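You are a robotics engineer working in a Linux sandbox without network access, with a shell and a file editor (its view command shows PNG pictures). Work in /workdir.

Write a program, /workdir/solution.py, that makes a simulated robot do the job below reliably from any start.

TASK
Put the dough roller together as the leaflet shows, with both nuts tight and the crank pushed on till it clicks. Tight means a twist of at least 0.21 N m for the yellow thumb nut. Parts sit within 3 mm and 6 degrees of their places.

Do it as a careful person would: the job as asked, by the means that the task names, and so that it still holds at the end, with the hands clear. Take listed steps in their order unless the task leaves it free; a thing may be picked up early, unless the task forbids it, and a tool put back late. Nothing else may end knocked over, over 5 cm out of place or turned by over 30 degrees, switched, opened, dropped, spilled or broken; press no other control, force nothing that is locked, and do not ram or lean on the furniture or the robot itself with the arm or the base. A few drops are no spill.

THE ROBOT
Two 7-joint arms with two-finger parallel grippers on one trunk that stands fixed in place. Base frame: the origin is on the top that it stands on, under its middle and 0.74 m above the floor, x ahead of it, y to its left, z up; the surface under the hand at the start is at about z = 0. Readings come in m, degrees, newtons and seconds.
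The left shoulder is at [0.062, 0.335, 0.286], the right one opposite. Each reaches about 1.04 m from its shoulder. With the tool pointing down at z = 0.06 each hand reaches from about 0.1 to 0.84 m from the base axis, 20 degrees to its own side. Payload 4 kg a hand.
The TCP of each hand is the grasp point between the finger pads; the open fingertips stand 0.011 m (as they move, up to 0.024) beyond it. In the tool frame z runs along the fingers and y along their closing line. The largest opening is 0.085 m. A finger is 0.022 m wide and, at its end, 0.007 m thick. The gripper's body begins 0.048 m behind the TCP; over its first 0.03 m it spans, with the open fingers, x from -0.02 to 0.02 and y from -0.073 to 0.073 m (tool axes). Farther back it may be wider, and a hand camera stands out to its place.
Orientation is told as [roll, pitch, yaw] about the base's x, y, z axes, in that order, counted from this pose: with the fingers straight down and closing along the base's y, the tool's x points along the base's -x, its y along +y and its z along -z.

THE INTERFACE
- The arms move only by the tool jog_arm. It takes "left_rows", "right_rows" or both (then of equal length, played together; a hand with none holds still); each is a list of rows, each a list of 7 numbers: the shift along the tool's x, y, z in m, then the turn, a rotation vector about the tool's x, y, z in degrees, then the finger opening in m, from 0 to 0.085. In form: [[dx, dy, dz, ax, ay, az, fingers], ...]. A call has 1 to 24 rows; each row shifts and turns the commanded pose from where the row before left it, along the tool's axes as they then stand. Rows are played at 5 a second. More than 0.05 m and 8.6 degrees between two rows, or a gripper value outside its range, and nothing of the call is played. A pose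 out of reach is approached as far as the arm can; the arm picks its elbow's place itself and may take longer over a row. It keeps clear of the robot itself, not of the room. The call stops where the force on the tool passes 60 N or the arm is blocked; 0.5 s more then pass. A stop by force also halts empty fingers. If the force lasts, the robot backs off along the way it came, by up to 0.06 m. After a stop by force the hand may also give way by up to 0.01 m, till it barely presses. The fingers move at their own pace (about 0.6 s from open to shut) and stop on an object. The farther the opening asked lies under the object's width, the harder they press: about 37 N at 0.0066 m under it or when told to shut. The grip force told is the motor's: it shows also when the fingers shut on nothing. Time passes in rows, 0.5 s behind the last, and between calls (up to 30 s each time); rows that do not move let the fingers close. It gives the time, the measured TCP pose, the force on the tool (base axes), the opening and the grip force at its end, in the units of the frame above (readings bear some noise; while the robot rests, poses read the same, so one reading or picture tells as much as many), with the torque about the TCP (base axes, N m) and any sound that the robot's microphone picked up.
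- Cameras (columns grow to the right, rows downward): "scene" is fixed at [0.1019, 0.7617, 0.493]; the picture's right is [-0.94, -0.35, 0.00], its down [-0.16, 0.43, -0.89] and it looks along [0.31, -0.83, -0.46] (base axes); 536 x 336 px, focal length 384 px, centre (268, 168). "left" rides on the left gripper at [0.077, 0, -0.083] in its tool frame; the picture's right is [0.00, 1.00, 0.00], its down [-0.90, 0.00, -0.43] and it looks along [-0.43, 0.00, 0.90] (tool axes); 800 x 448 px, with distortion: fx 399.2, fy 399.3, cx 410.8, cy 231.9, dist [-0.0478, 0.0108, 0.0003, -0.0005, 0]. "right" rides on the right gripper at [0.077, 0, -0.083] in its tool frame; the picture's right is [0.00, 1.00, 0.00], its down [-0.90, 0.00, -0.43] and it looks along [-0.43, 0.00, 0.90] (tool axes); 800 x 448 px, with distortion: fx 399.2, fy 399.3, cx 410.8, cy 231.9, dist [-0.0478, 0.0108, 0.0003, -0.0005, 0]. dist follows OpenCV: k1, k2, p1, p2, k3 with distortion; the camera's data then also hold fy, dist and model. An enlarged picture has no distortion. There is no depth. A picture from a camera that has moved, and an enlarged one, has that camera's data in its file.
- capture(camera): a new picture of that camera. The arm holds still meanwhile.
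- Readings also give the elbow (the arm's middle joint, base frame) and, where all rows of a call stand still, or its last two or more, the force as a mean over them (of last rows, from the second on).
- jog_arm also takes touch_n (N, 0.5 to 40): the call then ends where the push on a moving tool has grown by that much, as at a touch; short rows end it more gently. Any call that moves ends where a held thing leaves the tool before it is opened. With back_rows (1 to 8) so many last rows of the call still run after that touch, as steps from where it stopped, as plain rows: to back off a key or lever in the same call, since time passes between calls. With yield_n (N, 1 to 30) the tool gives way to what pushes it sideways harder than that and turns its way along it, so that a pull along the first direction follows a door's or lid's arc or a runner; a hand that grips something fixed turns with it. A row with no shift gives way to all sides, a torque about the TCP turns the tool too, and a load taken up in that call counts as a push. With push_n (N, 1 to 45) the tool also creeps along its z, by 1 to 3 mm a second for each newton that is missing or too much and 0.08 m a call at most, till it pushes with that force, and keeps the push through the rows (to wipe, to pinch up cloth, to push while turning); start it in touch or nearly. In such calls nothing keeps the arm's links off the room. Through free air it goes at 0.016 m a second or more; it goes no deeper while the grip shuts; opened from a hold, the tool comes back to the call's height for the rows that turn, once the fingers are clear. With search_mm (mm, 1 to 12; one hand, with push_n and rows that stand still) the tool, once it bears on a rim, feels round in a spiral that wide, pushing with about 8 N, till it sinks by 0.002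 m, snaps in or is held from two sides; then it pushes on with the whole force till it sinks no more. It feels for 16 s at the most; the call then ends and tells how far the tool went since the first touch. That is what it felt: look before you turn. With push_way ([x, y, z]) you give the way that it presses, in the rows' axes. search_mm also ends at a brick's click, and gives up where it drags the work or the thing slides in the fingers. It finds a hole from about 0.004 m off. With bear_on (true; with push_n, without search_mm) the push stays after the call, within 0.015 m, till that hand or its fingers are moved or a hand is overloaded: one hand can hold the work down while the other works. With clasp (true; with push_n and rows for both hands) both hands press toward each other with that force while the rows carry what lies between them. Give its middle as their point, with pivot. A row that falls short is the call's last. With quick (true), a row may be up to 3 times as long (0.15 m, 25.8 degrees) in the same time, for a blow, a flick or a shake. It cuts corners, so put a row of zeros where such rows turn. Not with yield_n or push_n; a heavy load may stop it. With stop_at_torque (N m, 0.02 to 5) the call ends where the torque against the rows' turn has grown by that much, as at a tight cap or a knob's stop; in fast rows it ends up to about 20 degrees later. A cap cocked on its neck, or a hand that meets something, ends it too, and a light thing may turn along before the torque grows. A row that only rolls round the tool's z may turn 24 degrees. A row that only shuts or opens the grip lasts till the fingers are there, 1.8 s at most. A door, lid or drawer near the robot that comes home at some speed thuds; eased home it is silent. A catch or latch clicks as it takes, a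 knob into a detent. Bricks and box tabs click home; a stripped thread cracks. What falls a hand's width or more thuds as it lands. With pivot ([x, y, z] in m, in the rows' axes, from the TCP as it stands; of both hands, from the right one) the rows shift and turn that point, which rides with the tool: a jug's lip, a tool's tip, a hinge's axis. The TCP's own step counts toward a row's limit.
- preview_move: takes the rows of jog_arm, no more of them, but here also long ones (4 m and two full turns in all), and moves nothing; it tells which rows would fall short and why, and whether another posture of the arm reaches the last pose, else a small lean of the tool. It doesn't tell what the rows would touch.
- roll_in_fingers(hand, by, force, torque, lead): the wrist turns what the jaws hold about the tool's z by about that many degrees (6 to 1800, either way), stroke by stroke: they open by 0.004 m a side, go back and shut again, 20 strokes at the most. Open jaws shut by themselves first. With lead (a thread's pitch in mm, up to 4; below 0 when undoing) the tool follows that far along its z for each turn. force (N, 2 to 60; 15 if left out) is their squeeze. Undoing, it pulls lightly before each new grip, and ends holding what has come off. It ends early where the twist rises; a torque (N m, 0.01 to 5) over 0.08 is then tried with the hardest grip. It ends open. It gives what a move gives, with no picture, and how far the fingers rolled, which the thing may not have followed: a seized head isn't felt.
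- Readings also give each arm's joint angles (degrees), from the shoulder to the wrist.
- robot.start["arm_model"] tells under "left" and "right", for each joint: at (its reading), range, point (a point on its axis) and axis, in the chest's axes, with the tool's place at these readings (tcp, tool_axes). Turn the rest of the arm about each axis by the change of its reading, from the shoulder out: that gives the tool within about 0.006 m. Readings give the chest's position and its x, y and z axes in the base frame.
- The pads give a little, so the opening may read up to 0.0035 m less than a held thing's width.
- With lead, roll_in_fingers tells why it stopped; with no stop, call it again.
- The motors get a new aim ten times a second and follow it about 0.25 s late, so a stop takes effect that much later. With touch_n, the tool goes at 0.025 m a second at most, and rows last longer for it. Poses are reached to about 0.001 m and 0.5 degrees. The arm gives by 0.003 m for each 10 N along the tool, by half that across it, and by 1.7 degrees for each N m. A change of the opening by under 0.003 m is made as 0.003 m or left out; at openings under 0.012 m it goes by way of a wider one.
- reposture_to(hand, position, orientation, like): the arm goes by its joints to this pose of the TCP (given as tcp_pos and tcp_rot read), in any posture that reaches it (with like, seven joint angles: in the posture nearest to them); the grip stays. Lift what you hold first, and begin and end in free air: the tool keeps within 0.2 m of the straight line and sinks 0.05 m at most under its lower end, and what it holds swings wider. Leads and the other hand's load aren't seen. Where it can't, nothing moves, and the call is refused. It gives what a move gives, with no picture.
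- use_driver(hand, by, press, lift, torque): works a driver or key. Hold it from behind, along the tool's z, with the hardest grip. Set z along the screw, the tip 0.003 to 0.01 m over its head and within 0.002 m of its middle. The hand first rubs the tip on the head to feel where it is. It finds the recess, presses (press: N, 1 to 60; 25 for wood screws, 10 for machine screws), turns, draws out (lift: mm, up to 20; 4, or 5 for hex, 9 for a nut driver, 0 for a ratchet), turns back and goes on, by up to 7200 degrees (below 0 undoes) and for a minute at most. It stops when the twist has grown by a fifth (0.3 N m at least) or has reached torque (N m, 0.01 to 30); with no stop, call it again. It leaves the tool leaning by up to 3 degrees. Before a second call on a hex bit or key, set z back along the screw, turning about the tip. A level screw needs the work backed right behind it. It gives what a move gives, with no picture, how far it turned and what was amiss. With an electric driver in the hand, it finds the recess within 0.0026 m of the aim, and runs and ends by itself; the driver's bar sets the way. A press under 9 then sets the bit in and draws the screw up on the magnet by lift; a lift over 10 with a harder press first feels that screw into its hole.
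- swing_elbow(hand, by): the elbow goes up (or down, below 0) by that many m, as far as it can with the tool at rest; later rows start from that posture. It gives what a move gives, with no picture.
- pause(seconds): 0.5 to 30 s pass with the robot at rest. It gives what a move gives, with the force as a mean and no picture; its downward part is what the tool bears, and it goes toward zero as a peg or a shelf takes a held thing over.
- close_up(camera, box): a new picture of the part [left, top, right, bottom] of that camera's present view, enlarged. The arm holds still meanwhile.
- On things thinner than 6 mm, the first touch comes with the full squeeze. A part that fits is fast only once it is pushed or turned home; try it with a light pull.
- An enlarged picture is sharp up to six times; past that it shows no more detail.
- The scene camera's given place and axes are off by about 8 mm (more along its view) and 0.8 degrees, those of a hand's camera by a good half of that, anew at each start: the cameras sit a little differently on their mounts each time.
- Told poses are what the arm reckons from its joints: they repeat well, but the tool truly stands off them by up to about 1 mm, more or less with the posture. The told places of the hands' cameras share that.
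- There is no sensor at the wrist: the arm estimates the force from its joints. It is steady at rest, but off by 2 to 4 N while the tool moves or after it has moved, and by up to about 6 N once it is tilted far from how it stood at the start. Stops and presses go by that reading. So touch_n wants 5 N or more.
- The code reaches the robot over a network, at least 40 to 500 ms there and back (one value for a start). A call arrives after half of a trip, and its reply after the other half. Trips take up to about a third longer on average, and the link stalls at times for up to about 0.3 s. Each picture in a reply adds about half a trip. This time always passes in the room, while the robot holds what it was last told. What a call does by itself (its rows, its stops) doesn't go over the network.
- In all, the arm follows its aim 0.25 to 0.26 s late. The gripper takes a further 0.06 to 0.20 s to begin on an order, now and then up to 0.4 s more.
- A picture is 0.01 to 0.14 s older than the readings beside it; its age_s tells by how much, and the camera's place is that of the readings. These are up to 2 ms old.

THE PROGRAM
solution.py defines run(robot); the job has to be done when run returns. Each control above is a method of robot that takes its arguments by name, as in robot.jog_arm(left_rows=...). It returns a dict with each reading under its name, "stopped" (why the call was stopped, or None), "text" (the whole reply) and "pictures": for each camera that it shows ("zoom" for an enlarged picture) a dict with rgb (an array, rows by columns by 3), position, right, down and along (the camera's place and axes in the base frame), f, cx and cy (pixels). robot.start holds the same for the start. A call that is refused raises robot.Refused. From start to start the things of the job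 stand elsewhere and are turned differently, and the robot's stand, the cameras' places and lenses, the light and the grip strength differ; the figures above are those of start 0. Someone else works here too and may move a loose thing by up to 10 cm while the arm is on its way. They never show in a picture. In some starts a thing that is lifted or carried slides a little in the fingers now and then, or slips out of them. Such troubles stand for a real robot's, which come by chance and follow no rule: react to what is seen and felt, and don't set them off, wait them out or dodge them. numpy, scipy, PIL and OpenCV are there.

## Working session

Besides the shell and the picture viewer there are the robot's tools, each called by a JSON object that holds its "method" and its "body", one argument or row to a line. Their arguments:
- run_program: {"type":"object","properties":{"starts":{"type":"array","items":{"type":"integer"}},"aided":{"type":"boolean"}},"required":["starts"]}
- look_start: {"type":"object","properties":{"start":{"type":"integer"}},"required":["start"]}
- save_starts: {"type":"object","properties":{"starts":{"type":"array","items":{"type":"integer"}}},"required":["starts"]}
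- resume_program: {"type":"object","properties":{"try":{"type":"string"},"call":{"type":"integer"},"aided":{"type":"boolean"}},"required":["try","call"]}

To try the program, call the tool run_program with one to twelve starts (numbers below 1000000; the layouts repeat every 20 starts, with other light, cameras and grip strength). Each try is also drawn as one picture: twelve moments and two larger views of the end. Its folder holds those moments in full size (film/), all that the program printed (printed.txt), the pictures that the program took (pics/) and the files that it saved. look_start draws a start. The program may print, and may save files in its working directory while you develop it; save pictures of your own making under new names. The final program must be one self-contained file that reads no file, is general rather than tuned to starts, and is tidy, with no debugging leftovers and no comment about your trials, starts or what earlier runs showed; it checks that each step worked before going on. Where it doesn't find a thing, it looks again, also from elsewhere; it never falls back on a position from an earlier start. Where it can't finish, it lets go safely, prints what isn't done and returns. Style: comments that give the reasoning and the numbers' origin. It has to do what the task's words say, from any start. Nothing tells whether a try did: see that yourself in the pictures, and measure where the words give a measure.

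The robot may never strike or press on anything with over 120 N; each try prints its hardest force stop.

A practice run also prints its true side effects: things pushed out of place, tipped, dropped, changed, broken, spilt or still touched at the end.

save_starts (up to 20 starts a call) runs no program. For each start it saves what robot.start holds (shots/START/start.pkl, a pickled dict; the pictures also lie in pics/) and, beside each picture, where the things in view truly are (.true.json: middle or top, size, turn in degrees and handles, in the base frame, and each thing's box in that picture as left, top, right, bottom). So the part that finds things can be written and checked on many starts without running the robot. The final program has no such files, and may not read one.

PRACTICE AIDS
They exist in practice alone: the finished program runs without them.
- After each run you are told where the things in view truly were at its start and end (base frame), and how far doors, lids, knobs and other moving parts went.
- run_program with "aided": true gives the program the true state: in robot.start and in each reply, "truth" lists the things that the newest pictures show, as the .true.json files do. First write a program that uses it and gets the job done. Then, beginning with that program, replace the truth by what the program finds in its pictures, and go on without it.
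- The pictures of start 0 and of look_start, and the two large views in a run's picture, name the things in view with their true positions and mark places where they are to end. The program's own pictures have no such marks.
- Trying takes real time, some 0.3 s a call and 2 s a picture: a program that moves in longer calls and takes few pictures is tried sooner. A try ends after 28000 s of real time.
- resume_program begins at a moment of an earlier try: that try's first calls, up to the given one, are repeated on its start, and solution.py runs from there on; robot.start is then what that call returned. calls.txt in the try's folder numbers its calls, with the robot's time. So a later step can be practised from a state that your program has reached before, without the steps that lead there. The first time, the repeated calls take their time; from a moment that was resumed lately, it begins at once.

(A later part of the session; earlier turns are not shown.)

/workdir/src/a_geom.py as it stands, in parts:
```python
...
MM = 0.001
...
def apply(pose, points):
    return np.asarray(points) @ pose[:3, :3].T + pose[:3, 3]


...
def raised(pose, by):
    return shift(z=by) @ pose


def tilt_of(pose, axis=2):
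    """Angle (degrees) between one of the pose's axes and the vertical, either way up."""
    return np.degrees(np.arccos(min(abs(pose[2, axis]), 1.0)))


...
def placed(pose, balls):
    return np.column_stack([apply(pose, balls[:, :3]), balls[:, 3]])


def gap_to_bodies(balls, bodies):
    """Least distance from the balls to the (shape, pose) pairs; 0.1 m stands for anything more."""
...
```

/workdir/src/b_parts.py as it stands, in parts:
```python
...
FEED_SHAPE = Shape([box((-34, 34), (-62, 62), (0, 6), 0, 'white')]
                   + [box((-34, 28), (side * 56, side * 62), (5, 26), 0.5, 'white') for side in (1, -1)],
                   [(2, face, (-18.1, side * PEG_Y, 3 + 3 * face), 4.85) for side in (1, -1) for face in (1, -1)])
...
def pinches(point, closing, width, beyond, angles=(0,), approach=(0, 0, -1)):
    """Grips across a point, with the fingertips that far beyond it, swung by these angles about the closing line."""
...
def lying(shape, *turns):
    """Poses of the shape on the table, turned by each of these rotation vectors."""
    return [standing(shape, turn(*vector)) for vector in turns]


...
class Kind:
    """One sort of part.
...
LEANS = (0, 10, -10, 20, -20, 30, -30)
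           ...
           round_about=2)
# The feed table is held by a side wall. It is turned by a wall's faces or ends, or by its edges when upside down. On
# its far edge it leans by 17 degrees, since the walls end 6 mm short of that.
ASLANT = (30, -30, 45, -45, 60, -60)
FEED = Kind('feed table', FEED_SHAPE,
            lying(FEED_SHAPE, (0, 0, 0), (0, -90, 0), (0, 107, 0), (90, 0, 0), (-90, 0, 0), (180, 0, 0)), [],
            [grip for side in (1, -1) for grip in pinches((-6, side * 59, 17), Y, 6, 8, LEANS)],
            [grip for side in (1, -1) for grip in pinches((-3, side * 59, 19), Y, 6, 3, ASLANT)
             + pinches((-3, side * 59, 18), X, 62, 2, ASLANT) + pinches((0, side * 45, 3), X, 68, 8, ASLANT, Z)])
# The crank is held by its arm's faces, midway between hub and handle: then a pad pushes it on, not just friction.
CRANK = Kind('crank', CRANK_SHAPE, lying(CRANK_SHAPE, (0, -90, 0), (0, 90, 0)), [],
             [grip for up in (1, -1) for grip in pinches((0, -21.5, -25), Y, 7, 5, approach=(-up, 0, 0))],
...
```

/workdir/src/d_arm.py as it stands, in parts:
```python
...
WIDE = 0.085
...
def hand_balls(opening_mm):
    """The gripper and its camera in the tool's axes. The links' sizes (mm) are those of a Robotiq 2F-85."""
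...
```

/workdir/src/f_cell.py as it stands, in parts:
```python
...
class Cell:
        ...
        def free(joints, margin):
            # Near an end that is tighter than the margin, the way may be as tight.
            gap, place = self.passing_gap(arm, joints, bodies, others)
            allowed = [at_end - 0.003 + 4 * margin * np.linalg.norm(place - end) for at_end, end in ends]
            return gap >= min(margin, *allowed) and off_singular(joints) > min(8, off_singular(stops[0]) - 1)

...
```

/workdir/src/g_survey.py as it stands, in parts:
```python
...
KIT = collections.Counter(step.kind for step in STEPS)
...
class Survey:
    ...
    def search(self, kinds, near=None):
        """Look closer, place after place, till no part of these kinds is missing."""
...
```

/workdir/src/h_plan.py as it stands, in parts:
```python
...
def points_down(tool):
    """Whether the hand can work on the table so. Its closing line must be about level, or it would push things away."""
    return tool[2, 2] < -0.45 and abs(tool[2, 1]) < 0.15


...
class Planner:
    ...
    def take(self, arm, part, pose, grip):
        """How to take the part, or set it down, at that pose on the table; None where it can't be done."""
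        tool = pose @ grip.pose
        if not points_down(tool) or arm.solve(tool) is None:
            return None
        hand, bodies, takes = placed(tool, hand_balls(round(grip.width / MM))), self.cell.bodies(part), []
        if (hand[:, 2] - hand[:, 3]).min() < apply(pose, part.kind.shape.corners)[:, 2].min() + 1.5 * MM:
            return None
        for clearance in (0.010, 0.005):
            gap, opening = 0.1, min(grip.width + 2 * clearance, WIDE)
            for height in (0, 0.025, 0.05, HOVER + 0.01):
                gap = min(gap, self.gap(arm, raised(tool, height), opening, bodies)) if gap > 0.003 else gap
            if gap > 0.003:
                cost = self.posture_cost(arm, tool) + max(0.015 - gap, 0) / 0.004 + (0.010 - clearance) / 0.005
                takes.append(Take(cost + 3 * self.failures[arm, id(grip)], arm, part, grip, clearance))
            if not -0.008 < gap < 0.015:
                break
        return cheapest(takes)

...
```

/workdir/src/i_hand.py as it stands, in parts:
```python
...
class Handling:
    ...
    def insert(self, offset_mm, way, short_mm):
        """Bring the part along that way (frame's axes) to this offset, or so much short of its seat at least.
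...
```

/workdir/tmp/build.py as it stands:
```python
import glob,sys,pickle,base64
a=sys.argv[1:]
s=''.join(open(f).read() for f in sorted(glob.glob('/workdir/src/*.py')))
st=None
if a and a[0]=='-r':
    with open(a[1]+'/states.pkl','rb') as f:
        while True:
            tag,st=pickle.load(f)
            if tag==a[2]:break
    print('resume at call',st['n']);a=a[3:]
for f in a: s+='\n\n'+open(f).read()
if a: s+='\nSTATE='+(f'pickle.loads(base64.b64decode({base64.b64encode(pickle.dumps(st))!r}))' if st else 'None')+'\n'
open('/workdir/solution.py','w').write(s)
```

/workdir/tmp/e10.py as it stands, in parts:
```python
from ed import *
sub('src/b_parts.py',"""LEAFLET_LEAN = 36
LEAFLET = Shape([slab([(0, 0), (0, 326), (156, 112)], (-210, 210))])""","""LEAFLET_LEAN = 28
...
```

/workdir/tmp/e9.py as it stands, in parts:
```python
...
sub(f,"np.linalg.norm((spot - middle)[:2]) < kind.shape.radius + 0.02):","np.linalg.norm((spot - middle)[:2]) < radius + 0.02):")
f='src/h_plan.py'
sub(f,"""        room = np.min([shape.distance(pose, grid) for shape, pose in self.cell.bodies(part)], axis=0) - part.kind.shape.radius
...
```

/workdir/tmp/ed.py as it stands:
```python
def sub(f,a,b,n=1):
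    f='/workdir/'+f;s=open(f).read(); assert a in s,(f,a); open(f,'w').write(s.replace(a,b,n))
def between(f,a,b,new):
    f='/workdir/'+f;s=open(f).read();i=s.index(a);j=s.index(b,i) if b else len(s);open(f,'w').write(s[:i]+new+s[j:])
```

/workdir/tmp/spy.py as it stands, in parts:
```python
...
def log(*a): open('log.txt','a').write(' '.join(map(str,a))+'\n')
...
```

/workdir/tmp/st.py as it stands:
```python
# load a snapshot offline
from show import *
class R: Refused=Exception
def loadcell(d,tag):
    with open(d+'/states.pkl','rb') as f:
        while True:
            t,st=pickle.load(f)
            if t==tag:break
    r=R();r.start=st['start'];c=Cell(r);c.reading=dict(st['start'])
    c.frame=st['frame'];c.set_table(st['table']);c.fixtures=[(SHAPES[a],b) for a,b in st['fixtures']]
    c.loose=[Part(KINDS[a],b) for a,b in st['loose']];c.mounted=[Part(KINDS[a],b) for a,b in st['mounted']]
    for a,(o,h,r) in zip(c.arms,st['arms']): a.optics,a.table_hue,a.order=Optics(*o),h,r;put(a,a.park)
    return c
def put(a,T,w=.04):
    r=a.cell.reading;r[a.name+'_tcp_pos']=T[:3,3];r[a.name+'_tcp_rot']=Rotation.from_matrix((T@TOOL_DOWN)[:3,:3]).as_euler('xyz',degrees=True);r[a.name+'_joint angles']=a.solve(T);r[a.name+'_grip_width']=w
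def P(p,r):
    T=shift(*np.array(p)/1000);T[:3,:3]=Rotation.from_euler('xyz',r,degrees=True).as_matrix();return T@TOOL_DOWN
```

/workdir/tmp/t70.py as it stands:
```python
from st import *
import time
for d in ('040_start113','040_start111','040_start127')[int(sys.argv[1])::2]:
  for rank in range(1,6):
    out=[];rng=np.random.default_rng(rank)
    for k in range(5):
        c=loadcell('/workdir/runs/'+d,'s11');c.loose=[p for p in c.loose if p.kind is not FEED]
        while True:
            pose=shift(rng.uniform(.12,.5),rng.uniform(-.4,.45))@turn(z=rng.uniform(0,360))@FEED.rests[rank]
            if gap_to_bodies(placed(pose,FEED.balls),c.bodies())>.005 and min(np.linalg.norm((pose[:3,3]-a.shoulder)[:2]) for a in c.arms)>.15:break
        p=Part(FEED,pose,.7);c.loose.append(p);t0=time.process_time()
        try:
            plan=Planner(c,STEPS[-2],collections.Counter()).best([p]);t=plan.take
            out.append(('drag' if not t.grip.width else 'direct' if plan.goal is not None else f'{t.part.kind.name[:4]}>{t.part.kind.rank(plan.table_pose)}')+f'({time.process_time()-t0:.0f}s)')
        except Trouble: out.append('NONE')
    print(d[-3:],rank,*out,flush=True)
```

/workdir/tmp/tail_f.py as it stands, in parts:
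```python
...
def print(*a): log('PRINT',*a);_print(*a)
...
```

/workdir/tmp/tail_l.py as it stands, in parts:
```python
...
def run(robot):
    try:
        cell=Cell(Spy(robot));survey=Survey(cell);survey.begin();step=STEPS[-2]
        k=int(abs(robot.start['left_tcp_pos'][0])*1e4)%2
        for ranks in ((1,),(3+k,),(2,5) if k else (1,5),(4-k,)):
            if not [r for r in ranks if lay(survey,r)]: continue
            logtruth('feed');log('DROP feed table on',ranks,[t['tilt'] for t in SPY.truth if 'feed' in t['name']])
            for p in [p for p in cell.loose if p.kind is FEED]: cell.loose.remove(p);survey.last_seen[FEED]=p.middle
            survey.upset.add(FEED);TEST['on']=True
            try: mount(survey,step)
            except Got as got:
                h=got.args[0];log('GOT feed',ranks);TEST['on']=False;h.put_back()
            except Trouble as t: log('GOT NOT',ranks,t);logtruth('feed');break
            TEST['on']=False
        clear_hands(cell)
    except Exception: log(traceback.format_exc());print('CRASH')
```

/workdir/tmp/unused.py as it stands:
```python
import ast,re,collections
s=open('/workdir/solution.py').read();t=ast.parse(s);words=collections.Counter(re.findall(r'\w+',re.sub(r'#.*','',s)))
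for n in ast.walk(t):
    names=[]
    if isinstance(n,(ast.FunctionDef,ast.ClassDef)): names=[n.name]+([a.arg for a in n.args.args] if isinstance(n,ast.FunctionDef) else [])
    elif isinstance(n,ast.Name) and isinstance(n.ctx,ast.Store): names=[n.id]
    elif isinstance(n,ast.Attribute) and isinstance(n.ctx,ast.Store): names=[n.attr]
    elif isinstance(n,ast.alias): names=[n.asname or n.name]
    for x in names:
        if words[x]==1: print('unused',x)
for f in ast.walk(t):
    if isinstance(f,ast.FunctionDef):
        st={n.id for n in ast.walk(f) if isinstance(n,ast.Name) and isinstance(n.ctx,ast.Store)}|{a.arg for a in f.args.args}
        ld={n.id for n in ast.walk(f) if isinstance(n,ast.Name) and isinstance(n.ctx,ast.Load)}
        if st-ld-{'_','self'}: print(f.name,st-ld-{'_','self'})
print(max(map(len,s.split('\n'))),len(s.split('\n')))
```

```bash
cd /workdir && cat > tmp/t72.py <<'E'
from st import *
for k in KIT:
    for r,rest in enumerate(k.rests):
        bad=collections.Counter();n=0
        for i,g in enumerate(k.grips+k.spare_grips):
            tool=rest@g.pose
            if not points_down(tool): continue
            h=placed(tool,hand_balls(round(g.width/MM)))
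            if (h[:,2]-h[:,3]).min()<apply(rest,k.shape.corners)[:,2].min()+1.5*MM: continue
            n+=1
            gap=min(gap_to_bodies(placed(raised(tool,z),hand_balls(round(min(g.width+.02,WIDE)/MM))),[(k.shape,rest)]) for z in np.arange(0,.08,.003))
            if gap<.002: bad[(round(g.width/MM),round(tilt_of(tool)),round(gap/MM,1),'spare' if i>=len(k.grips) else 'main')]+=1
        print(k.name,r,n,dict(bad))
E
python3 tmp/t72.py; cat src/g_survey.py
```

```text
white block 0 78 {}
white block 1 33 {}
white block 2 32 {}
white block 3 64 {}
steel roller 0 50 {(40, 45, np.float64(-4.8), 'spare'): 1, (40, 45, np.float64(-3.3), 'spare'): 1}
steel roller 1 50 {(40, 45, np.float64(-4.8), 'spare'): 1, (40, 45, np.float64(-3.3), 'spare'): 1}
red block 0 78 {}
red block 1 33 {}
red block 2 32 {}
wooden roller 0 50 {(40, 45, np.float64(-3.3), 'spare'): 2}
wooden roller 1 50 {(40, 45, np.float64(-3.3), 'spare'): 2}
blue block 0 78 {}
blue block 1 33 {}
blue block 2 32 {}
blue block 3 64 {}
top plate 0 14 {}
thumb nut 0 168 {}
thumb nut 1 32 {}
thumb nut 2 96 {}
feed table 0 68 {(6, 20, np.float64(1.1), 'main'): 8, (6, 30, np.float64(0.2), 'main'): 8, (62, 45, np.float64(0.4), 'spare'): 2, (62, 60, np.float64(-6.1), 'spare'): 2}
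feed table 1 14 {(6, 60, np.float64(0.2), 'main'): 2}
feed table 2 6 {(6, 62, np.float64(-2.6), 'spare'): 2, (6, 47, np.float64(-4.2), 'spare'): 4}
feed table 3 17 {(68, 30, np.float64(-4.1), 'spare'): 1, (68, 30, np.float64(1.5), 'spare'): 1}
feed table 4 17 {(68, 30, np.float64(1.5), 'spare'): 1, (68, 30, np.float64(-4.1), 'spare'): 1}
feed table 5 20 {(68, 60, np.float64(-4.1), 'spare'): 2}
crank 0 16 {(7, 0, np.float64(1.7), 'main'): 2, (24, 20, np.float64(0.2), 'spare'): 2, (24, 30, np.float64(-1.5), 'spare'): 2}
crank 1 16 {(7, 0, np.float64(1.7), 'main'): 2, (24, 20, np.float64(0.2), 'spare'): 2, (24, 30, np.float64(-1.5), 'spare'): 2}


# ---------------------------------------------------------------- keeping track of the things

KIT = collections.Counter(step.kind for step in STEPS)


def overlapping(part, other):
    """Two parts cannot be in one place: true where either reaches 3 mm into the other's boxes, seen from above."""
    def reaches(a, b):
        points = apply(a.pose, a.kind.balls[:, :3])
        points[:, 2] += b.middle[2] - a.middle[2]
        return b.kind.shape.distance(b.pose, np.vstack([points, [*a.middle[:2], b.middle[2]]])).min() < -3 * MM

    return np.linalg.norm(part.middle[:2] - other.middle[:2]) < 0.015 or reaches(part, other) or reaches(other, part)


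class Survey:
    """Finds the frame and the parts, and keeps the list of loose parts up to date."""

    def __init__(self, cell):
        self.cell = cell
        # Kinds of which a part has fallen or gone missing, and so may lie any way up.
        self.upset = set()
        # For each kind: where a part of it last went out of sight, and where one seemed to lie but did not.
        self.last_seen, self.mirages = {}, collections.defaultdict(list)

    def look_from(self, arm, poses, points=None):
        """Pictures from those of the poses that the arm can get to."""
        for pose in poses:
            joints = arm.solve(pose)
            if joints is not None:
                self.cell.take_turn(arm)
                gap = self.cell.gap(arm, joints, self.cell.bodies(), self.cell.other(arm).outline_balls())
                if gap > 0.015 and self.cell.reach(arm, pose):
                    yield arm.look(points)

    def begin(self):
        cell = self.cell
        cell.unfold()
        # Two pictures from half a metre cover an arm's half of the table, from the arm's foot to the far wall.
        views = {}
        for arm in cell.arms:
            y = arm.side * 0.25
            poses = [vantage([0.40, y, 0], 0.55, 180, 90), vantage([0.12, y, 0], 0.52, 180, 70)]
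            views[arm] = list(self.look_from(arm, poses))
            arm.table_hue = table_hue(views[arm])
            for view in views[arm]:
                view.table_hue = arm.table_hue
        limits = table_limits(sum(views.values(), []))
        # Toward the robot the floor has the table's colour; the table ends with the mast's foot.
        limits[0, 0] = -0.08
        cell.set_table(limits)
        leaflet = None
        for arm, y in zip(itertools.cycle(cell.arms[::-1]), (0, 0, -0.12, 0.12)):
            for view in self.look_from(arm, [vantage([0.42, y, 0], 0.5, 180, 82)]):
                views[arm].append(view)
                cell.frame = find_frame(view) if cell.frame is None else cell.frame
                leaflet = find_leaflet(view) if leaflet is None else leaflet
            if cell.frame is not None and leaflet is not None:
                break
        else:
            raise Trouble('the frame or the leaflet is not to be seen')
        cell.fixtures.append((LEAFLET, leaflet))
        for arm in cell.arms[::-1]:
            self.calibrate(arm)
            for view in views[arm]:
                view.correct(arm.optics)
        views = sum(views.values(), [])
        # Any strip of the leaflet that its model leaves uncovered could pass for a white block.
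        cell.fixtures[-1] = LEAFLET, fit(views, LEAFLET, leaflet, spread(6, 0, 0, 1.5), 12)[0]
        self.notice(views)
        self.search(list(KIT))
        rollers = [part.pose for part in cell.loose if part.kind in ROLLERS and part.kind.rank(part.pose) == 0]
        if len(rollers) == 2:
            middle = (rollers[0][:2, 3] + rollers[1][:2, 3]) / 2
            cell.fixtures.append((ROLLER_REST, shift(*middle) @ turn(z=heading(rollers[0]))))

    def calibrate(self, arm):
        """Look at the frame from all round: that shows how the camera truly sits on the hand."""
        cell = self.cell
        bearing = np.degrees(np.arctan2(*(cell.frame[:3, 3] - arm.shoulder)[1::-1]))
        poses = [vantage(apply(cell.frame, [0.01, 0, 0.12]), 0.3, bearing + azimuth, elevation)
                 for azimuth, elevation in ((90, 64.5), (180, 64.5), (180, 90), (180, 52), (270, 64.5))]
        views = list(self.look_from(arm, poses, apply(cell.frame, FRAME.corners)))
        fits = [(view, *fit([view], FRAME, cell.frame, spread(10, 8, 1, 1), 16)) for view in views]
        fits = [(view, pose) for view, pose, quality in fits if quality > 0.5]
        if len(fits) < 3:
            raise Trouble(f'the {arm.name} camera does not see the frame well')
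        arm.optics, place, _ = calibrate([view for view, _ in fits], FRAME, [pose for _, pose in fits])
        cell.move_frame(place)

    def check_frame(self):
        """Find the frame anew, in case it has been moved."""
        cell = self.cell
        poses = [vantage(cell.frame[:3, 3], 0.5, azimuth, 80) for azimuth in (180, 120, 240)]
        for arm in cell.arms[::-1]:
            for view in self.look_from(arm, poses):
                if (pose := find_frame(view, cell.assembly())) is not None:
                    return cell.move_frame(pose)
        raise Trouble('the frame is not to be seen')

    def missing(self, kind):
        cell = self.cell
        known = cell.loose + cell.mounted + [arm.load for arm in cell.arms if arm.load]
        return KIT[kind] - sum(part.kind is kind for part in known)

    def notice(self, views, target=None):
        """Check the loose parts that these pictures should show, and take up those that are new in them.

        The target is checked even if the fingers hide most of it."""
        cell, confirmed = self.cell, []
        for part in list(cell.loose):
            evidences = [Evidence(view, part.kind.shade, cell.bodies(part)) for view in views if view.faces(*part.body)]
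            if any(evidence.shows(*part.body, 0.33 if part is target else 0.6) for evidence in evidences):
                if confirms(sighting := rejudged(evidences, part.kind, part.pose)):
                    confirmed.append(part)
                    # A poor glimpse must not spoil what a better picture has shown.
                    if part is target or sighting.score > part.score - 0.1:
                        part.pose, part.score = sighting.pose, sighting.score
                else:
                    cell.loose.remove(part)
                    if part is target or not part.doubtful:
                        self.lose_sight(part.kind, part.middle)
        found = [sighting for kind in KIT if self.missing(kind) or any(part.kind is kind for part in cell.loose)
                 for sighting in self.sight(views, kind, functools.partial(self.believable, kind))]
        for score, _, kind, pose in sorted(found, key=lambda sighting: -sighting.score):
            new = Part(kind, pose, score, kind in self.upset)
            # A fallen part may lie on another; that is believed where their colours cannot be mistaken for each other.
            rivals = [part for part in cell.loose if kind not in self.upset or akin(kind.shade, part.kind.shade)]
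            if any(overlapping(new, part) for part in rivals):
                continue
            if not self.missing(kind):
                # One more than the kit has: then one that is out of sight has been moved here, by 10 cm at the most.
                moved = [part for part in cell.loose if part.kind is kind and part not in confirmed
                         and np.linalg.norm(part.middle - new.middle) < 0.12]
                if score < 0.5 or not moved:
                    continue
                cell.loose.remove(moved[0])
            cell.loose.append(new)
            confirmed.append(new)

    def lose_sight(self, kind, place):
        """A part that vanishes once has most likely been moved; from the second time on, its sightings are doubted."""
        if kind in self.last_seen:
            self.upset.add(kind)
        self.last_seen[kind] = place

    def believable(self, kind, spot):
        """On the table, and not where a close look has twice shown nothing."""
        strikes = sum(np.linalg.norm((spot - mirage)[:2]) < 0.03 for mirage in self.mirages[kind])
        return self.cell.on_table(spot) and strikes < 2

    def still_there(self, view, part):
        evidence = Evidence(view, part.kind.shade, self.cell.bodies(part))
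        if not evidence.shows(*part.body):
            return True
        sighting = rejudged([evidence], part.kind, part.pose)
        return confirms(sighting) and part.kind.same(sighting.pose, part.pose, 0.004, 6)

    def sight(self, views, kind, wanted):
        """Sightings on the table; of a kind that has been upset also any way up, and on the things that have floors."""
        bodies = self.cell.bodies()
        evidences = [Evidence(view, kind.shade, bodies) for view in views]
        if kind not in self.upset:
            return sightings(evidences, kind, kind.rests[:1], wanted)
        found = sightings(evidences, kind, kind.rests, wanted)
        for shape, pose in bodies:
            if shape in FLOORS:
                found += sightings(evidences, kind, kind.rests[kind in ROLLERS:],
                                   lambda spot: wanted(spot) and shape.spans(pose, spot),
                                   pose[2, 3] + FLOORS[shape] * MM)
        return found

    def examine(self, part):
        """Settle which way up a part lies, with enlarged pictures from three sides."""
        cell, kind, middle, radius = self.cell, part.kind, part.middle, part.kind.shape.radius
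        poses = [vantage(middle, 0.22 + radius, azimuth, 58) for azimuth in (180, 90, 270, 135, 225, 45, 315, 0)]
        views = []
        for arm in sorted(cell.arms, key=lambda arm: -arm.side * middle[1]):
            views += itertools.islice(self.look_from(arm, poses, cube(middle, radius + 0.015)), 3 - len(views))
        cell.loose.remove(part)
        self.upset.add(kind)
        if best := self.likeliest(views, kind, middle):
            cell.loose.append(Part(kind, best.pose, best.score))
        else:
            self.mirages[kind].append(middle)

    def likeliest(self, views, kind, middle):
        """How a part of this kind lies about that point, flat or propped on something; None if there is none."""
        def near(spot):
            return np.linalg.norm((spot - middle)[:2]) < kind.shape.radius + 0.02

        evidences = [Evidence(view, kind.shade, self.cell.bodies()) for view in views]
        best = best_of(found) if (found := self.sight(views, kind, near)) else None
        if best and kind in ROLLERS:
            best = slanted(evidences, best)
        # A fit with more freedom always does a little better, and finds some likeness anywhere: it must do clearly so.
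        least = max(best.score if best else 0, 0.28) + 0.1
        if len(views) > 1 and least < 0.75 and (leaning := propped(evidences, kind, middle)).score > least:
            return leaning if near(apply(leaning.pose, kind.shape.middle)) else best
        return best

    def parts(self, kind):
        """The loose parts of a kind, after a search for any that is missing."""
        self.mirages.clear()
        for _ in range(12):
            self.search([kind], self.last_seen.get(kind))
            doubtful = [part for part in self.cell.loose if part.kind is kind and part.doubtful]
            for part in doubtful:
                self.examine(part)
            if not doubtful or not self.missing(kind):
                break
        return [part for part in self.cell.loose if part.kind is kind]

    def search(self, kinds, near=None):
        """Look closer, place after place, till no part of these kinds is missing."""
        cell = self.cell
        stations = []
        for arm in cell.arms:
            side = arm.side
            # Round the arm's foot and by the mast first: they hide most from above.
            for (x, y), azimuth, elevation in (((0.08, 0.5), 120, 62), ((0.08, 0.03), 215, 65), ((0.1, 0.2), 250, 70),
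                                               ((0.25, 0.1), 180, 80), ((0.25, 0.42), 180, 80),
                                               ((0.45, 0.1), 180, 80), ((0.45, 0.42), 180, 80)):
                spot = np.array([x, side * y, 0])
                stations.append((arm, spot, vantage(spot, 0.42, side * azimuth, elevation)))
        if near is not None:
            stations = [(arm, near, vantage(near * [1, 1, 0], 0.33, azimuth, 75)) for azimuth in (180, 110, 250)
                        for arm in cell.arms if arm.side * near[1] > -0.15] + stations
            stations.sort(key=lambda station: np.linalg.norm(station[1] - near))
        for afresh in (False, True):
            if afresh and any(map(self.missing, kinds)):
                # It may lie another way up, or have been taken for something else: so all that has not been seen
                # clearly is surveyed anew.
                self.upset.update(filter(self.missing, kinds))
                cell.loose = [part for part in cell.loose if part.score > 0.6]
                kinds = list(KIT)
            for arm, _, pose in stations:
                if not any(map(self.missing, kinds)):
                    return
                for view in self.look_from(arm, [pose]):
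                    self.notice([view])
```

```bash
cd /workdir/tmp && python3 - <<'E'
from ed import *
sub('src/h_plan.py',"""            return None
        for clearance in (0.010, 0.005):
""","""            return None
        # The hand comes straight down, so a leaning one could run into the part itself.
        hand = placed(tool, hand_balls(round(min(grip.width + 0.02, WIDE) / MM)))
        swept = np.vstack([hand + [0, 0, height, 0] for height in np.arange(0, 0.05, 0.007)])
        if gap_to_bodies(swept, [(part.kind.shape, pose)]) < -MM:
            return None
        for clearance in (0.010, 0.005):
""")
between('src/b_parts.py',"# The feed table is held by a side wall.","# The crank is held by","""# The feed table is held by a side wall. It is turned by a wall's faces or ends, or by its edges when upside down. On
# its far edge it leans by 17 degrees, since the walls end 6 mm short of that; then only a wall's corner is free.
ASLANT = (30, -30, 45, -45, 60, -60)
FEED = Kind('feed table', FEED_SHAPE,
            lying(FEED_SHAPE, (0, 0, 0), (0, -90, 0), (0, 107, 0), (90, 0, 0), (-90, 0, 0), (180, 0, 0)), [],
            [grip for side in (1, -1) for grip in pinches((-6, side * 59, 17), Y, 6, 8, LEANS)],
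            [grip for side in (1, -1) for grip in pinches((-3, side * 59, 19), Y, 6, 3, ASLANT)
             + pinches((-22, side * 59, 23), Y, 6, 3, (-45, -60)) + pinches((-3, side * 59, 18), X, 62, 2, ASLANT)
             + pinches((0, side * 45, 3), X, 68, 8, ASLANT, Z)])
""")
E
cd /workdir; python3 tmp/t72.py | grep feed; python3 - <<'E'
import sys;sys.path.insert(0,'/workdir/tmp')
from st import *
for ang in (45,60,-45,-60):
  for g in pinches((-22,59,23),Y,6,3,(ang,)):
    rest=FEED.rests[2];tool=rest@g.pose
    gap=min(gap_to_bodies(placed(raised(tool,z),hand_balls(26)),[(FEED.shape,rest)]) for z in np.arange(0,.08,.003))
    print(ang,points_down(tool),round(tilt_of(tool)),round(gap/MM,1))
E
```

```text
feed table 0 74 {(6, 20, np.float64(1.1), 'main'): 8, (6, 30, np.float64(0.2), 'main'): 8, (62, 45, np.float64(0.4), 'spare'): 2, (62, 60, np.float64(-6.1), 'spare'): 2}
feed table 1 14 {(6, 60, np.float64(0.2), 'main'): 2}
feed table 2 14 {(6, 62, np.float64(-2.6), 'spare'): 2, (6, 47, np.float64(-4.2), 'spare'): 4}
feed table 3 17 {(68, 30, np.float64(-4.1), 'spare'): 1, (68, 30, np.float64(1.5), 'spare'): 1}
feed table 4 17 {(68, 30, np.float64(1.5), 'spare'): 1, (68, 30, np.float64(-4.1), 'spare'): 1}
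feed table 5 20 {(68, 60, np.float64(-4.1), 'spare'): 2}
45 False 28 2.9
45 False 28 -7.1
60 False 13 -21.5
60 False 13 -11.3
-45 True 62 6.5
-45 True 62 6.5
-60 True 47 4.8
-60 True 47 4.8
```

```bash
cd /workdir; cat tmp/t49.py | cut -c1-220; echo ----; cat tmp/t34.py | cut -c1-220; (timeout 550 python3 tmp/t70.py 0 > tmp/r0.out 2>&1 & timeout 550 python3 tmp/t70.py 1 > tmp/r1.out 2>&1; wait); cat tmp/r0.out tmp/r1.out
```

```text
# planner and routes with the corrected leaflet, on the snapshots of earlier runs
from st import *
import glob
dirs=[glob.glob(f'/workdir/runs/02[456]_start{n}')[-1] for n in (110,112,113,114,115,116,117,118,119,*range(120,130))]
for d in dirs[int(sys.argv[1])::2]:
    out=[]
    for i,step in enumerate(STEPS):
        try:c=loadcell(d,f's{i}')
        except EOFError:break
        k=[s is LEAFLET for s,_ in c.fixtures].index(True)
        c.fixtures[k]=LEAFLET,raised(c.fixtures[k][1]@turn(y=28-36),-.003)
        parts=[p for p in c.loose if p.kind is step.kind]
        try:
            p=Planner(c,step,collections.Counter()).best(parts);t=p.take
            hov=raised(t.part.pose@t.grip.pose,HOVER);t.arm.cell.reading[t.arm.name+'_grip_width']=t.grip.width+2*t.clearance
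            ok=c.route(t.arm,hov) is not None
            if ok and p.goal is not None:
                put(t.arm,hov,t.grip.width);c.loose.remove(t.part);t.arm.load,t.arm.held=t.part,inv(t.grip.pose)
                ok=c.route(t.arm,c.frame@at(*step.waypoints[0])@p.goal@t.grip.pose) is not None
            out.append(f'{p.cost:.0f}'+('T' if p.goal is None else '')+('' if ok else '!ROUTE'))
        except Trouble as e: out.append('!'+str(e)[:30])
    print(d[-3:],*out,flush=True)
----
# first survey on the 20 saved layouts
from t10 import *
for d in DIRS[int(sys.argv[1])::2]:
    s=int(d.split('start')[1]);views,tr=load(d);c=mkcell(s%20,tr);true=c.loose;c.loose=[];c.fixtures.pop()
    V=[]
    for h in('left','right'):
        vs=[v for k,v in views.items() if k[0]==h and k[1][0]!='c'];hue=table_hue(vs)
        for v in vs:v.table_hue=hue
        V+=vs
    Survey(c).notice(V);o=[]
    for t in true:
        if not any(p.kind is t.kind and t.kind.same(p.pose,t.pose,.006,10) for p in c.loose):o.append(('miss',t.kind.name,t.middle[:2]))
    for p in c.loose:
        if not any(p.kind is t.kind and t.kind.same(p.pose,t.pose,.006,10) for t in true):o.append(('false',p.kind.name,p.middle[:2]))
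    print(s,len(V),o)
113 1 feed>0(1s) feed>0(4s) feed>0(6s) feed>0(4s) feed>0(8s)
113 2 feed>0(4s) feed>0(3s) feed>0(6s) drag(6s) feed>0(5s)
113 3 feed>3(11s) feed>0(10s) feed>3(10s) feed>0(4s) feed>0(10s)
113 4 feed>0(8s) feed>4(14s) feed>0(11s) feed>0(5s) feed>0(5s)
113 5 feed>3(3s) feed>4(3s) feed>3(3s) feed>4(1s) feed>3(4s)
127 1 drag(11s) feed>0(2s) feed>0(7s) feed>0(6s) feed>0(15s)
127 2 feed>0(1s) feed>0(5s) cran>0(15s) feed>0(5s) feed>0(5s)
127 3 feed>3(11s) feed>0(9s) feed>3(10s) feed>0(2s) feed>0(6s)
127 4 drag(14s) feed>0(8s) feed>0(10s) feed>0(5s) feed>0(7s)
127 5 feed>3(3s) feed>3(3s) feed>4(2s) feed>3(4s) feed>3(2s)
111 1 feed>0(4s) drag(14s) feed>0(4s) drag(10s) feed>0(4s)
111 2 drag(8s) feed>0(8s) feed>0(9s) drag(6s) drag(11s)
111 3 feed>3(10s) feed>0(7s) feed>3(11s) feed>0(5s) feed>0(5s)
111 4 feed>4(12s) feed>0(8s) feed>0(9s) feed>0(3s) feed>0(8s)
111 5 feed>3(2s) feed>3(1s) feed>3(2s) feed>3(3s) feed>4(2s)
```

```bash
cd /workdir; sed -i 's/for ranks in ((1,),(3+k,),(2,5) if k else (1,5),(4-k,)):/for ranks in ((2,),(2,),(2,)):/' tmp/tail_l.py; python3 tmp/build.py tmp/spy.py tmp/tail_f.py tmp/tail_l.py; grep -c "for ranks in ((2,),(2,)" solution.py
```

```text
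1
```

{"method": "run_program", "body": {
  "starts": [122,124],
  "aided": true
}}

```text
start 122: the program ran to its end; ended at 1023 s after 417 calls; force stops 0; side effects: none; picture: runs/043_start122/film.png
truly, at the start (base frame, m): white bearing block middle [0.197, 0.353, 0.013], turned -118.0 degrees; white bearing block middle [0.358, -0.37, 0.013], turned 36.0 degrees; red bearing block middle [0.3, 0.311, 0.021], turned -100.0 degrees; red bearing block middle [0.46, -0.419, 0.021], turned 117.0 degrees; blue bearing block middle [0.165, 0.204, 0.015], turned 148.0 degrees; blue bearing block middle [0.453, -0.063, 0.015], turned 124.0 degrees; steel roller middle [0.389, 0.282, 0.034], turned 10.0 degrees; wooden roller middle [0.465, 0.31, 0.034], turned 10.0 degrees; top plate middle [0.309, -0.188, 0.015], turned -110.0 degrees; feed table middle [0.46, 0.077, 0.013], turned 96.0 degrees; crank middle [0.518, -0.279, 0.012], turned 27.0 degrees; yellow thumb nut middle [0.191, 0.049, 0.009], turned -69.0 degrees; yellow thumb nut middle [0.077, -0.206, 0.009], turned 169.0 degrees; leaflet middle [0.644, 0.06, 0.133], turned -90.0 degrees; roller rest middle [0.426, 0.303, 0.018], turned -80.0 degrees; dough roller frame middle [0.315, 0.06, 0.084], turned -90.0 degrees
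truly, at the end (base frame, m): white bearing block middle [0.197, 0.353, 0.013], turned -118.0 degrees; white bearing block middle [0.358, -0.37, 0.013], turned 36.0 degrees; red bearing block middle [0.3, 0.311, 0.021], turned -100.0 degrees; red bearing block middle [0.46, -0.419, 0.021], turned 117.0 degrees; blue bearing block middle [0.165, 0.204, 0.015], turned 148.0 degrees; blue bearing block middle [0.453, -0.063, 0.015], turned 124.0 degrees; steel roller middle [0.389, 0.282, 0.034], turned 10.0 degrees; wooden roller middle [0.465, 0.31, 0.034], turned 10.0 degrees; top plate middle [0.309, -0.188, 0.015], turned -110.0 degrees; feed table middle [0.298, 0.519, 0.013], turned 0.0 degrees; crank middle [0.518, -0.279, 0.012], turned 27.0 degrees; yellow thumb nut middle [0.191, 0.049, 0.009], turned -69.0 degrees; yellow thumb nut middle [0.077, -0.206, 0.009], turned 169.0 degrees; roller rest middle [0.426, 0.303, 0.018], turned -80.0 degrees

start 124: the program ran to its end; ended at 783 s after 343 calls; force stops 0; side effects: none; picture: runs/043_start124/film.png
truly, at the start (base frame, m): red bearing block middle [0.565, 0.357, 0.021], turned -34.0 degrees; red bearing block middle [0.128, 0.056, 0.021], turned -76.0 degrees; blue bearing block middle [0.116, 0.171, 0.015], turned 104.0 degrees; blue bearing block middle [0.431, -0.229, 0.015], turned 81.0 degrees; steel roller middle [0.334, 0.36, 0.034], turned 8.0 degrees; wooden roller middle [0.412, 0.385, 0.034], turned 7.0 degrees; top plate middle [0.345, -0.104, 0.015], turned -105.0 degrees; feed table middle [0.463, -0.033, 0.013], turned -86.0 degrees; crank middle [0.539, -0.236, 0.012], turned 0.0 degrees; yellow thumb nut middle [0.296, -0.316, 0.009], turned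 70.0 degrees; yellow thumb nut middle [0.233, -0.181, 0.009], turned 12.0 degrees; roller rest middle [0.372, 0.38, 0.018], turned -83.0 degrees; dough roller frame middle [0.315, 0.11, 0.084], turned -90.0 degrees; leaflet middle [0.639, 0.041, 0.133], turned -91.0 degrees
truly, at the end (base frame, m): white bearing block middle [0.167, 0.196, 0.013], turned 174.0 degrees; red bearing block middle [0.565, 0.357, 0.021], turned -34.0 degrees; red bearing block middle [0.128, 0.056, 0.021], turned -76.0 degrees; blue bearing block middle [0.116, 0.171, 0.015], turned 104.0 degrees; blue bearing block middle [0.431, -0.229, 0.015], turned 81.0 degrees; steel roller middle [0.334, 0.36, 0.034], turned 8.0 degrees; wooden roller middle [0.412, 0.385, 0.034], turned 7.0 degrees; top plate middle [0.345, -0.104, 0.015], turned -105.0 degrees; feed table middle [0.203, 0.58, 0.013], turned 60.0 degrees; yellow thumb nut middle [0.296, -0.316, 0.009], turned 70.0 degrees; yellow thumb nut middle [0.233, -0.181, 0.009], turned 12.0 degrees; roller rest middle [0.372, 0.38, 0.018], turned -83.0 degrees
Trouble: the left arm stopped on its way: stopped (left hand): the held thing left the tool; the commanded pose is now the measured one.
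```

```bash
cd /workdir && for s in 122 124; do echo == $s; grep -E '^(PLAN|PRINT|DROP|GOT|REFUSED|Trace|SKIP)' runs/043_start$s/log.txt | sed -E "s/array//g; s/ +/ /g; s/([0-9])\.[0-9]+([] ])/\1\2/g; s/Trouble: //" | cut -c1-110; done; python3 - <<'E'
import re,glob,numpy as np
for d in sorted(glob.glob('/workdir/runs/043_*')):
    for l in open(d+'/log.txt'):
        m=re.search(r'#(\d+) t\d+ (\w+) (\w).* F \[([^\]]*)\]',l)
        if m and np.linalg.norm([float(x) for x in m[4].split()])>14: print(d[-3:],l[:170].strip())
E
```

```text
== 122
DROP feed table on (2,) [107]
PLAN feed table right 11 [ 443 -166 30] rank 2 tilt 47 table 5s
PLAN feed table left 0 [339 519 13. ] rank 0 tilt 0 0s
GOT feed (2,)
DROP feed table on (2,) [107]
PLAN feed table right 11 [167 -99 30] rank 2 tilt 47 table 4s
PLAN feed table left 0 [299 518 13. ] rank 0 tilt 0 0s
GOT feed (2,)
SKIP the right arm stopped on its way: stopped (right hand): the held thing left the tool; the commanded pose 
DROP feed table on (2,) [107]
PLAN feed table right 11 [ 441 -182 30] rank 2 tilt 47 table 2s
PLAN feed table left 0 [298 518 13. ] rank 0 tilt 0 0s
GOT feed (2,)
== 124
DROP feed table on (2,) [107]
PLAN feed table left 10 [496 579 30] rank 2 tilt 47 table 5s
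PRINT the left arm stopped on its way: stopped (left hand): the held thing left the tool; the commanded pose i
PLAN feed table left 0 [277 552 13. ] rank 0 tilt 0 0s
GOT feed (2,)
DROP feed table on (2,) [107]
PLAN feed table left 10 [499 581 30] rank 2 tilt 62 table 5s
PLAN feed table left 0 [199 580 13. ] rank 0 tilt 0 0s
GOT feed (2,)
DROP feed table on (2,) [107]
PLAN feed table left 10 [494 580 30] rank 2 tilt 47 table 3s
PLAN feed table left 0 [201 579 13. ] rank 0 tilt 0 0s
GOT feed (2,)
```

```bash
cd /workdir; mkdir -p bak/ctx11a && cp src/*.py bak/ctx11a/; python3 tmp/build.py; python3 tmp/unused.py; awk 'length>120' solution.py | wc -l; wc -l solution.py; python3 -c "import ast;ast.parse(open('solution.py').read())"; grep -n -i -E "open\(|pickle|truth|\blog\(|debug|start [0-9]|\btrial|\brun [0-9]" solution.py; diff bak/final_038.py solution.py | grep -c '^[<>]'; cp solution.py bak/final_044.py
```

```text
unused run
reseat {'pose'}
120 2412
0
2411 solution.py
645:    strength, plain = size_of_step(np.log(colours + 40)), size_of_step(colours)
997:    logs = np.log(rgb + 8)
48
```

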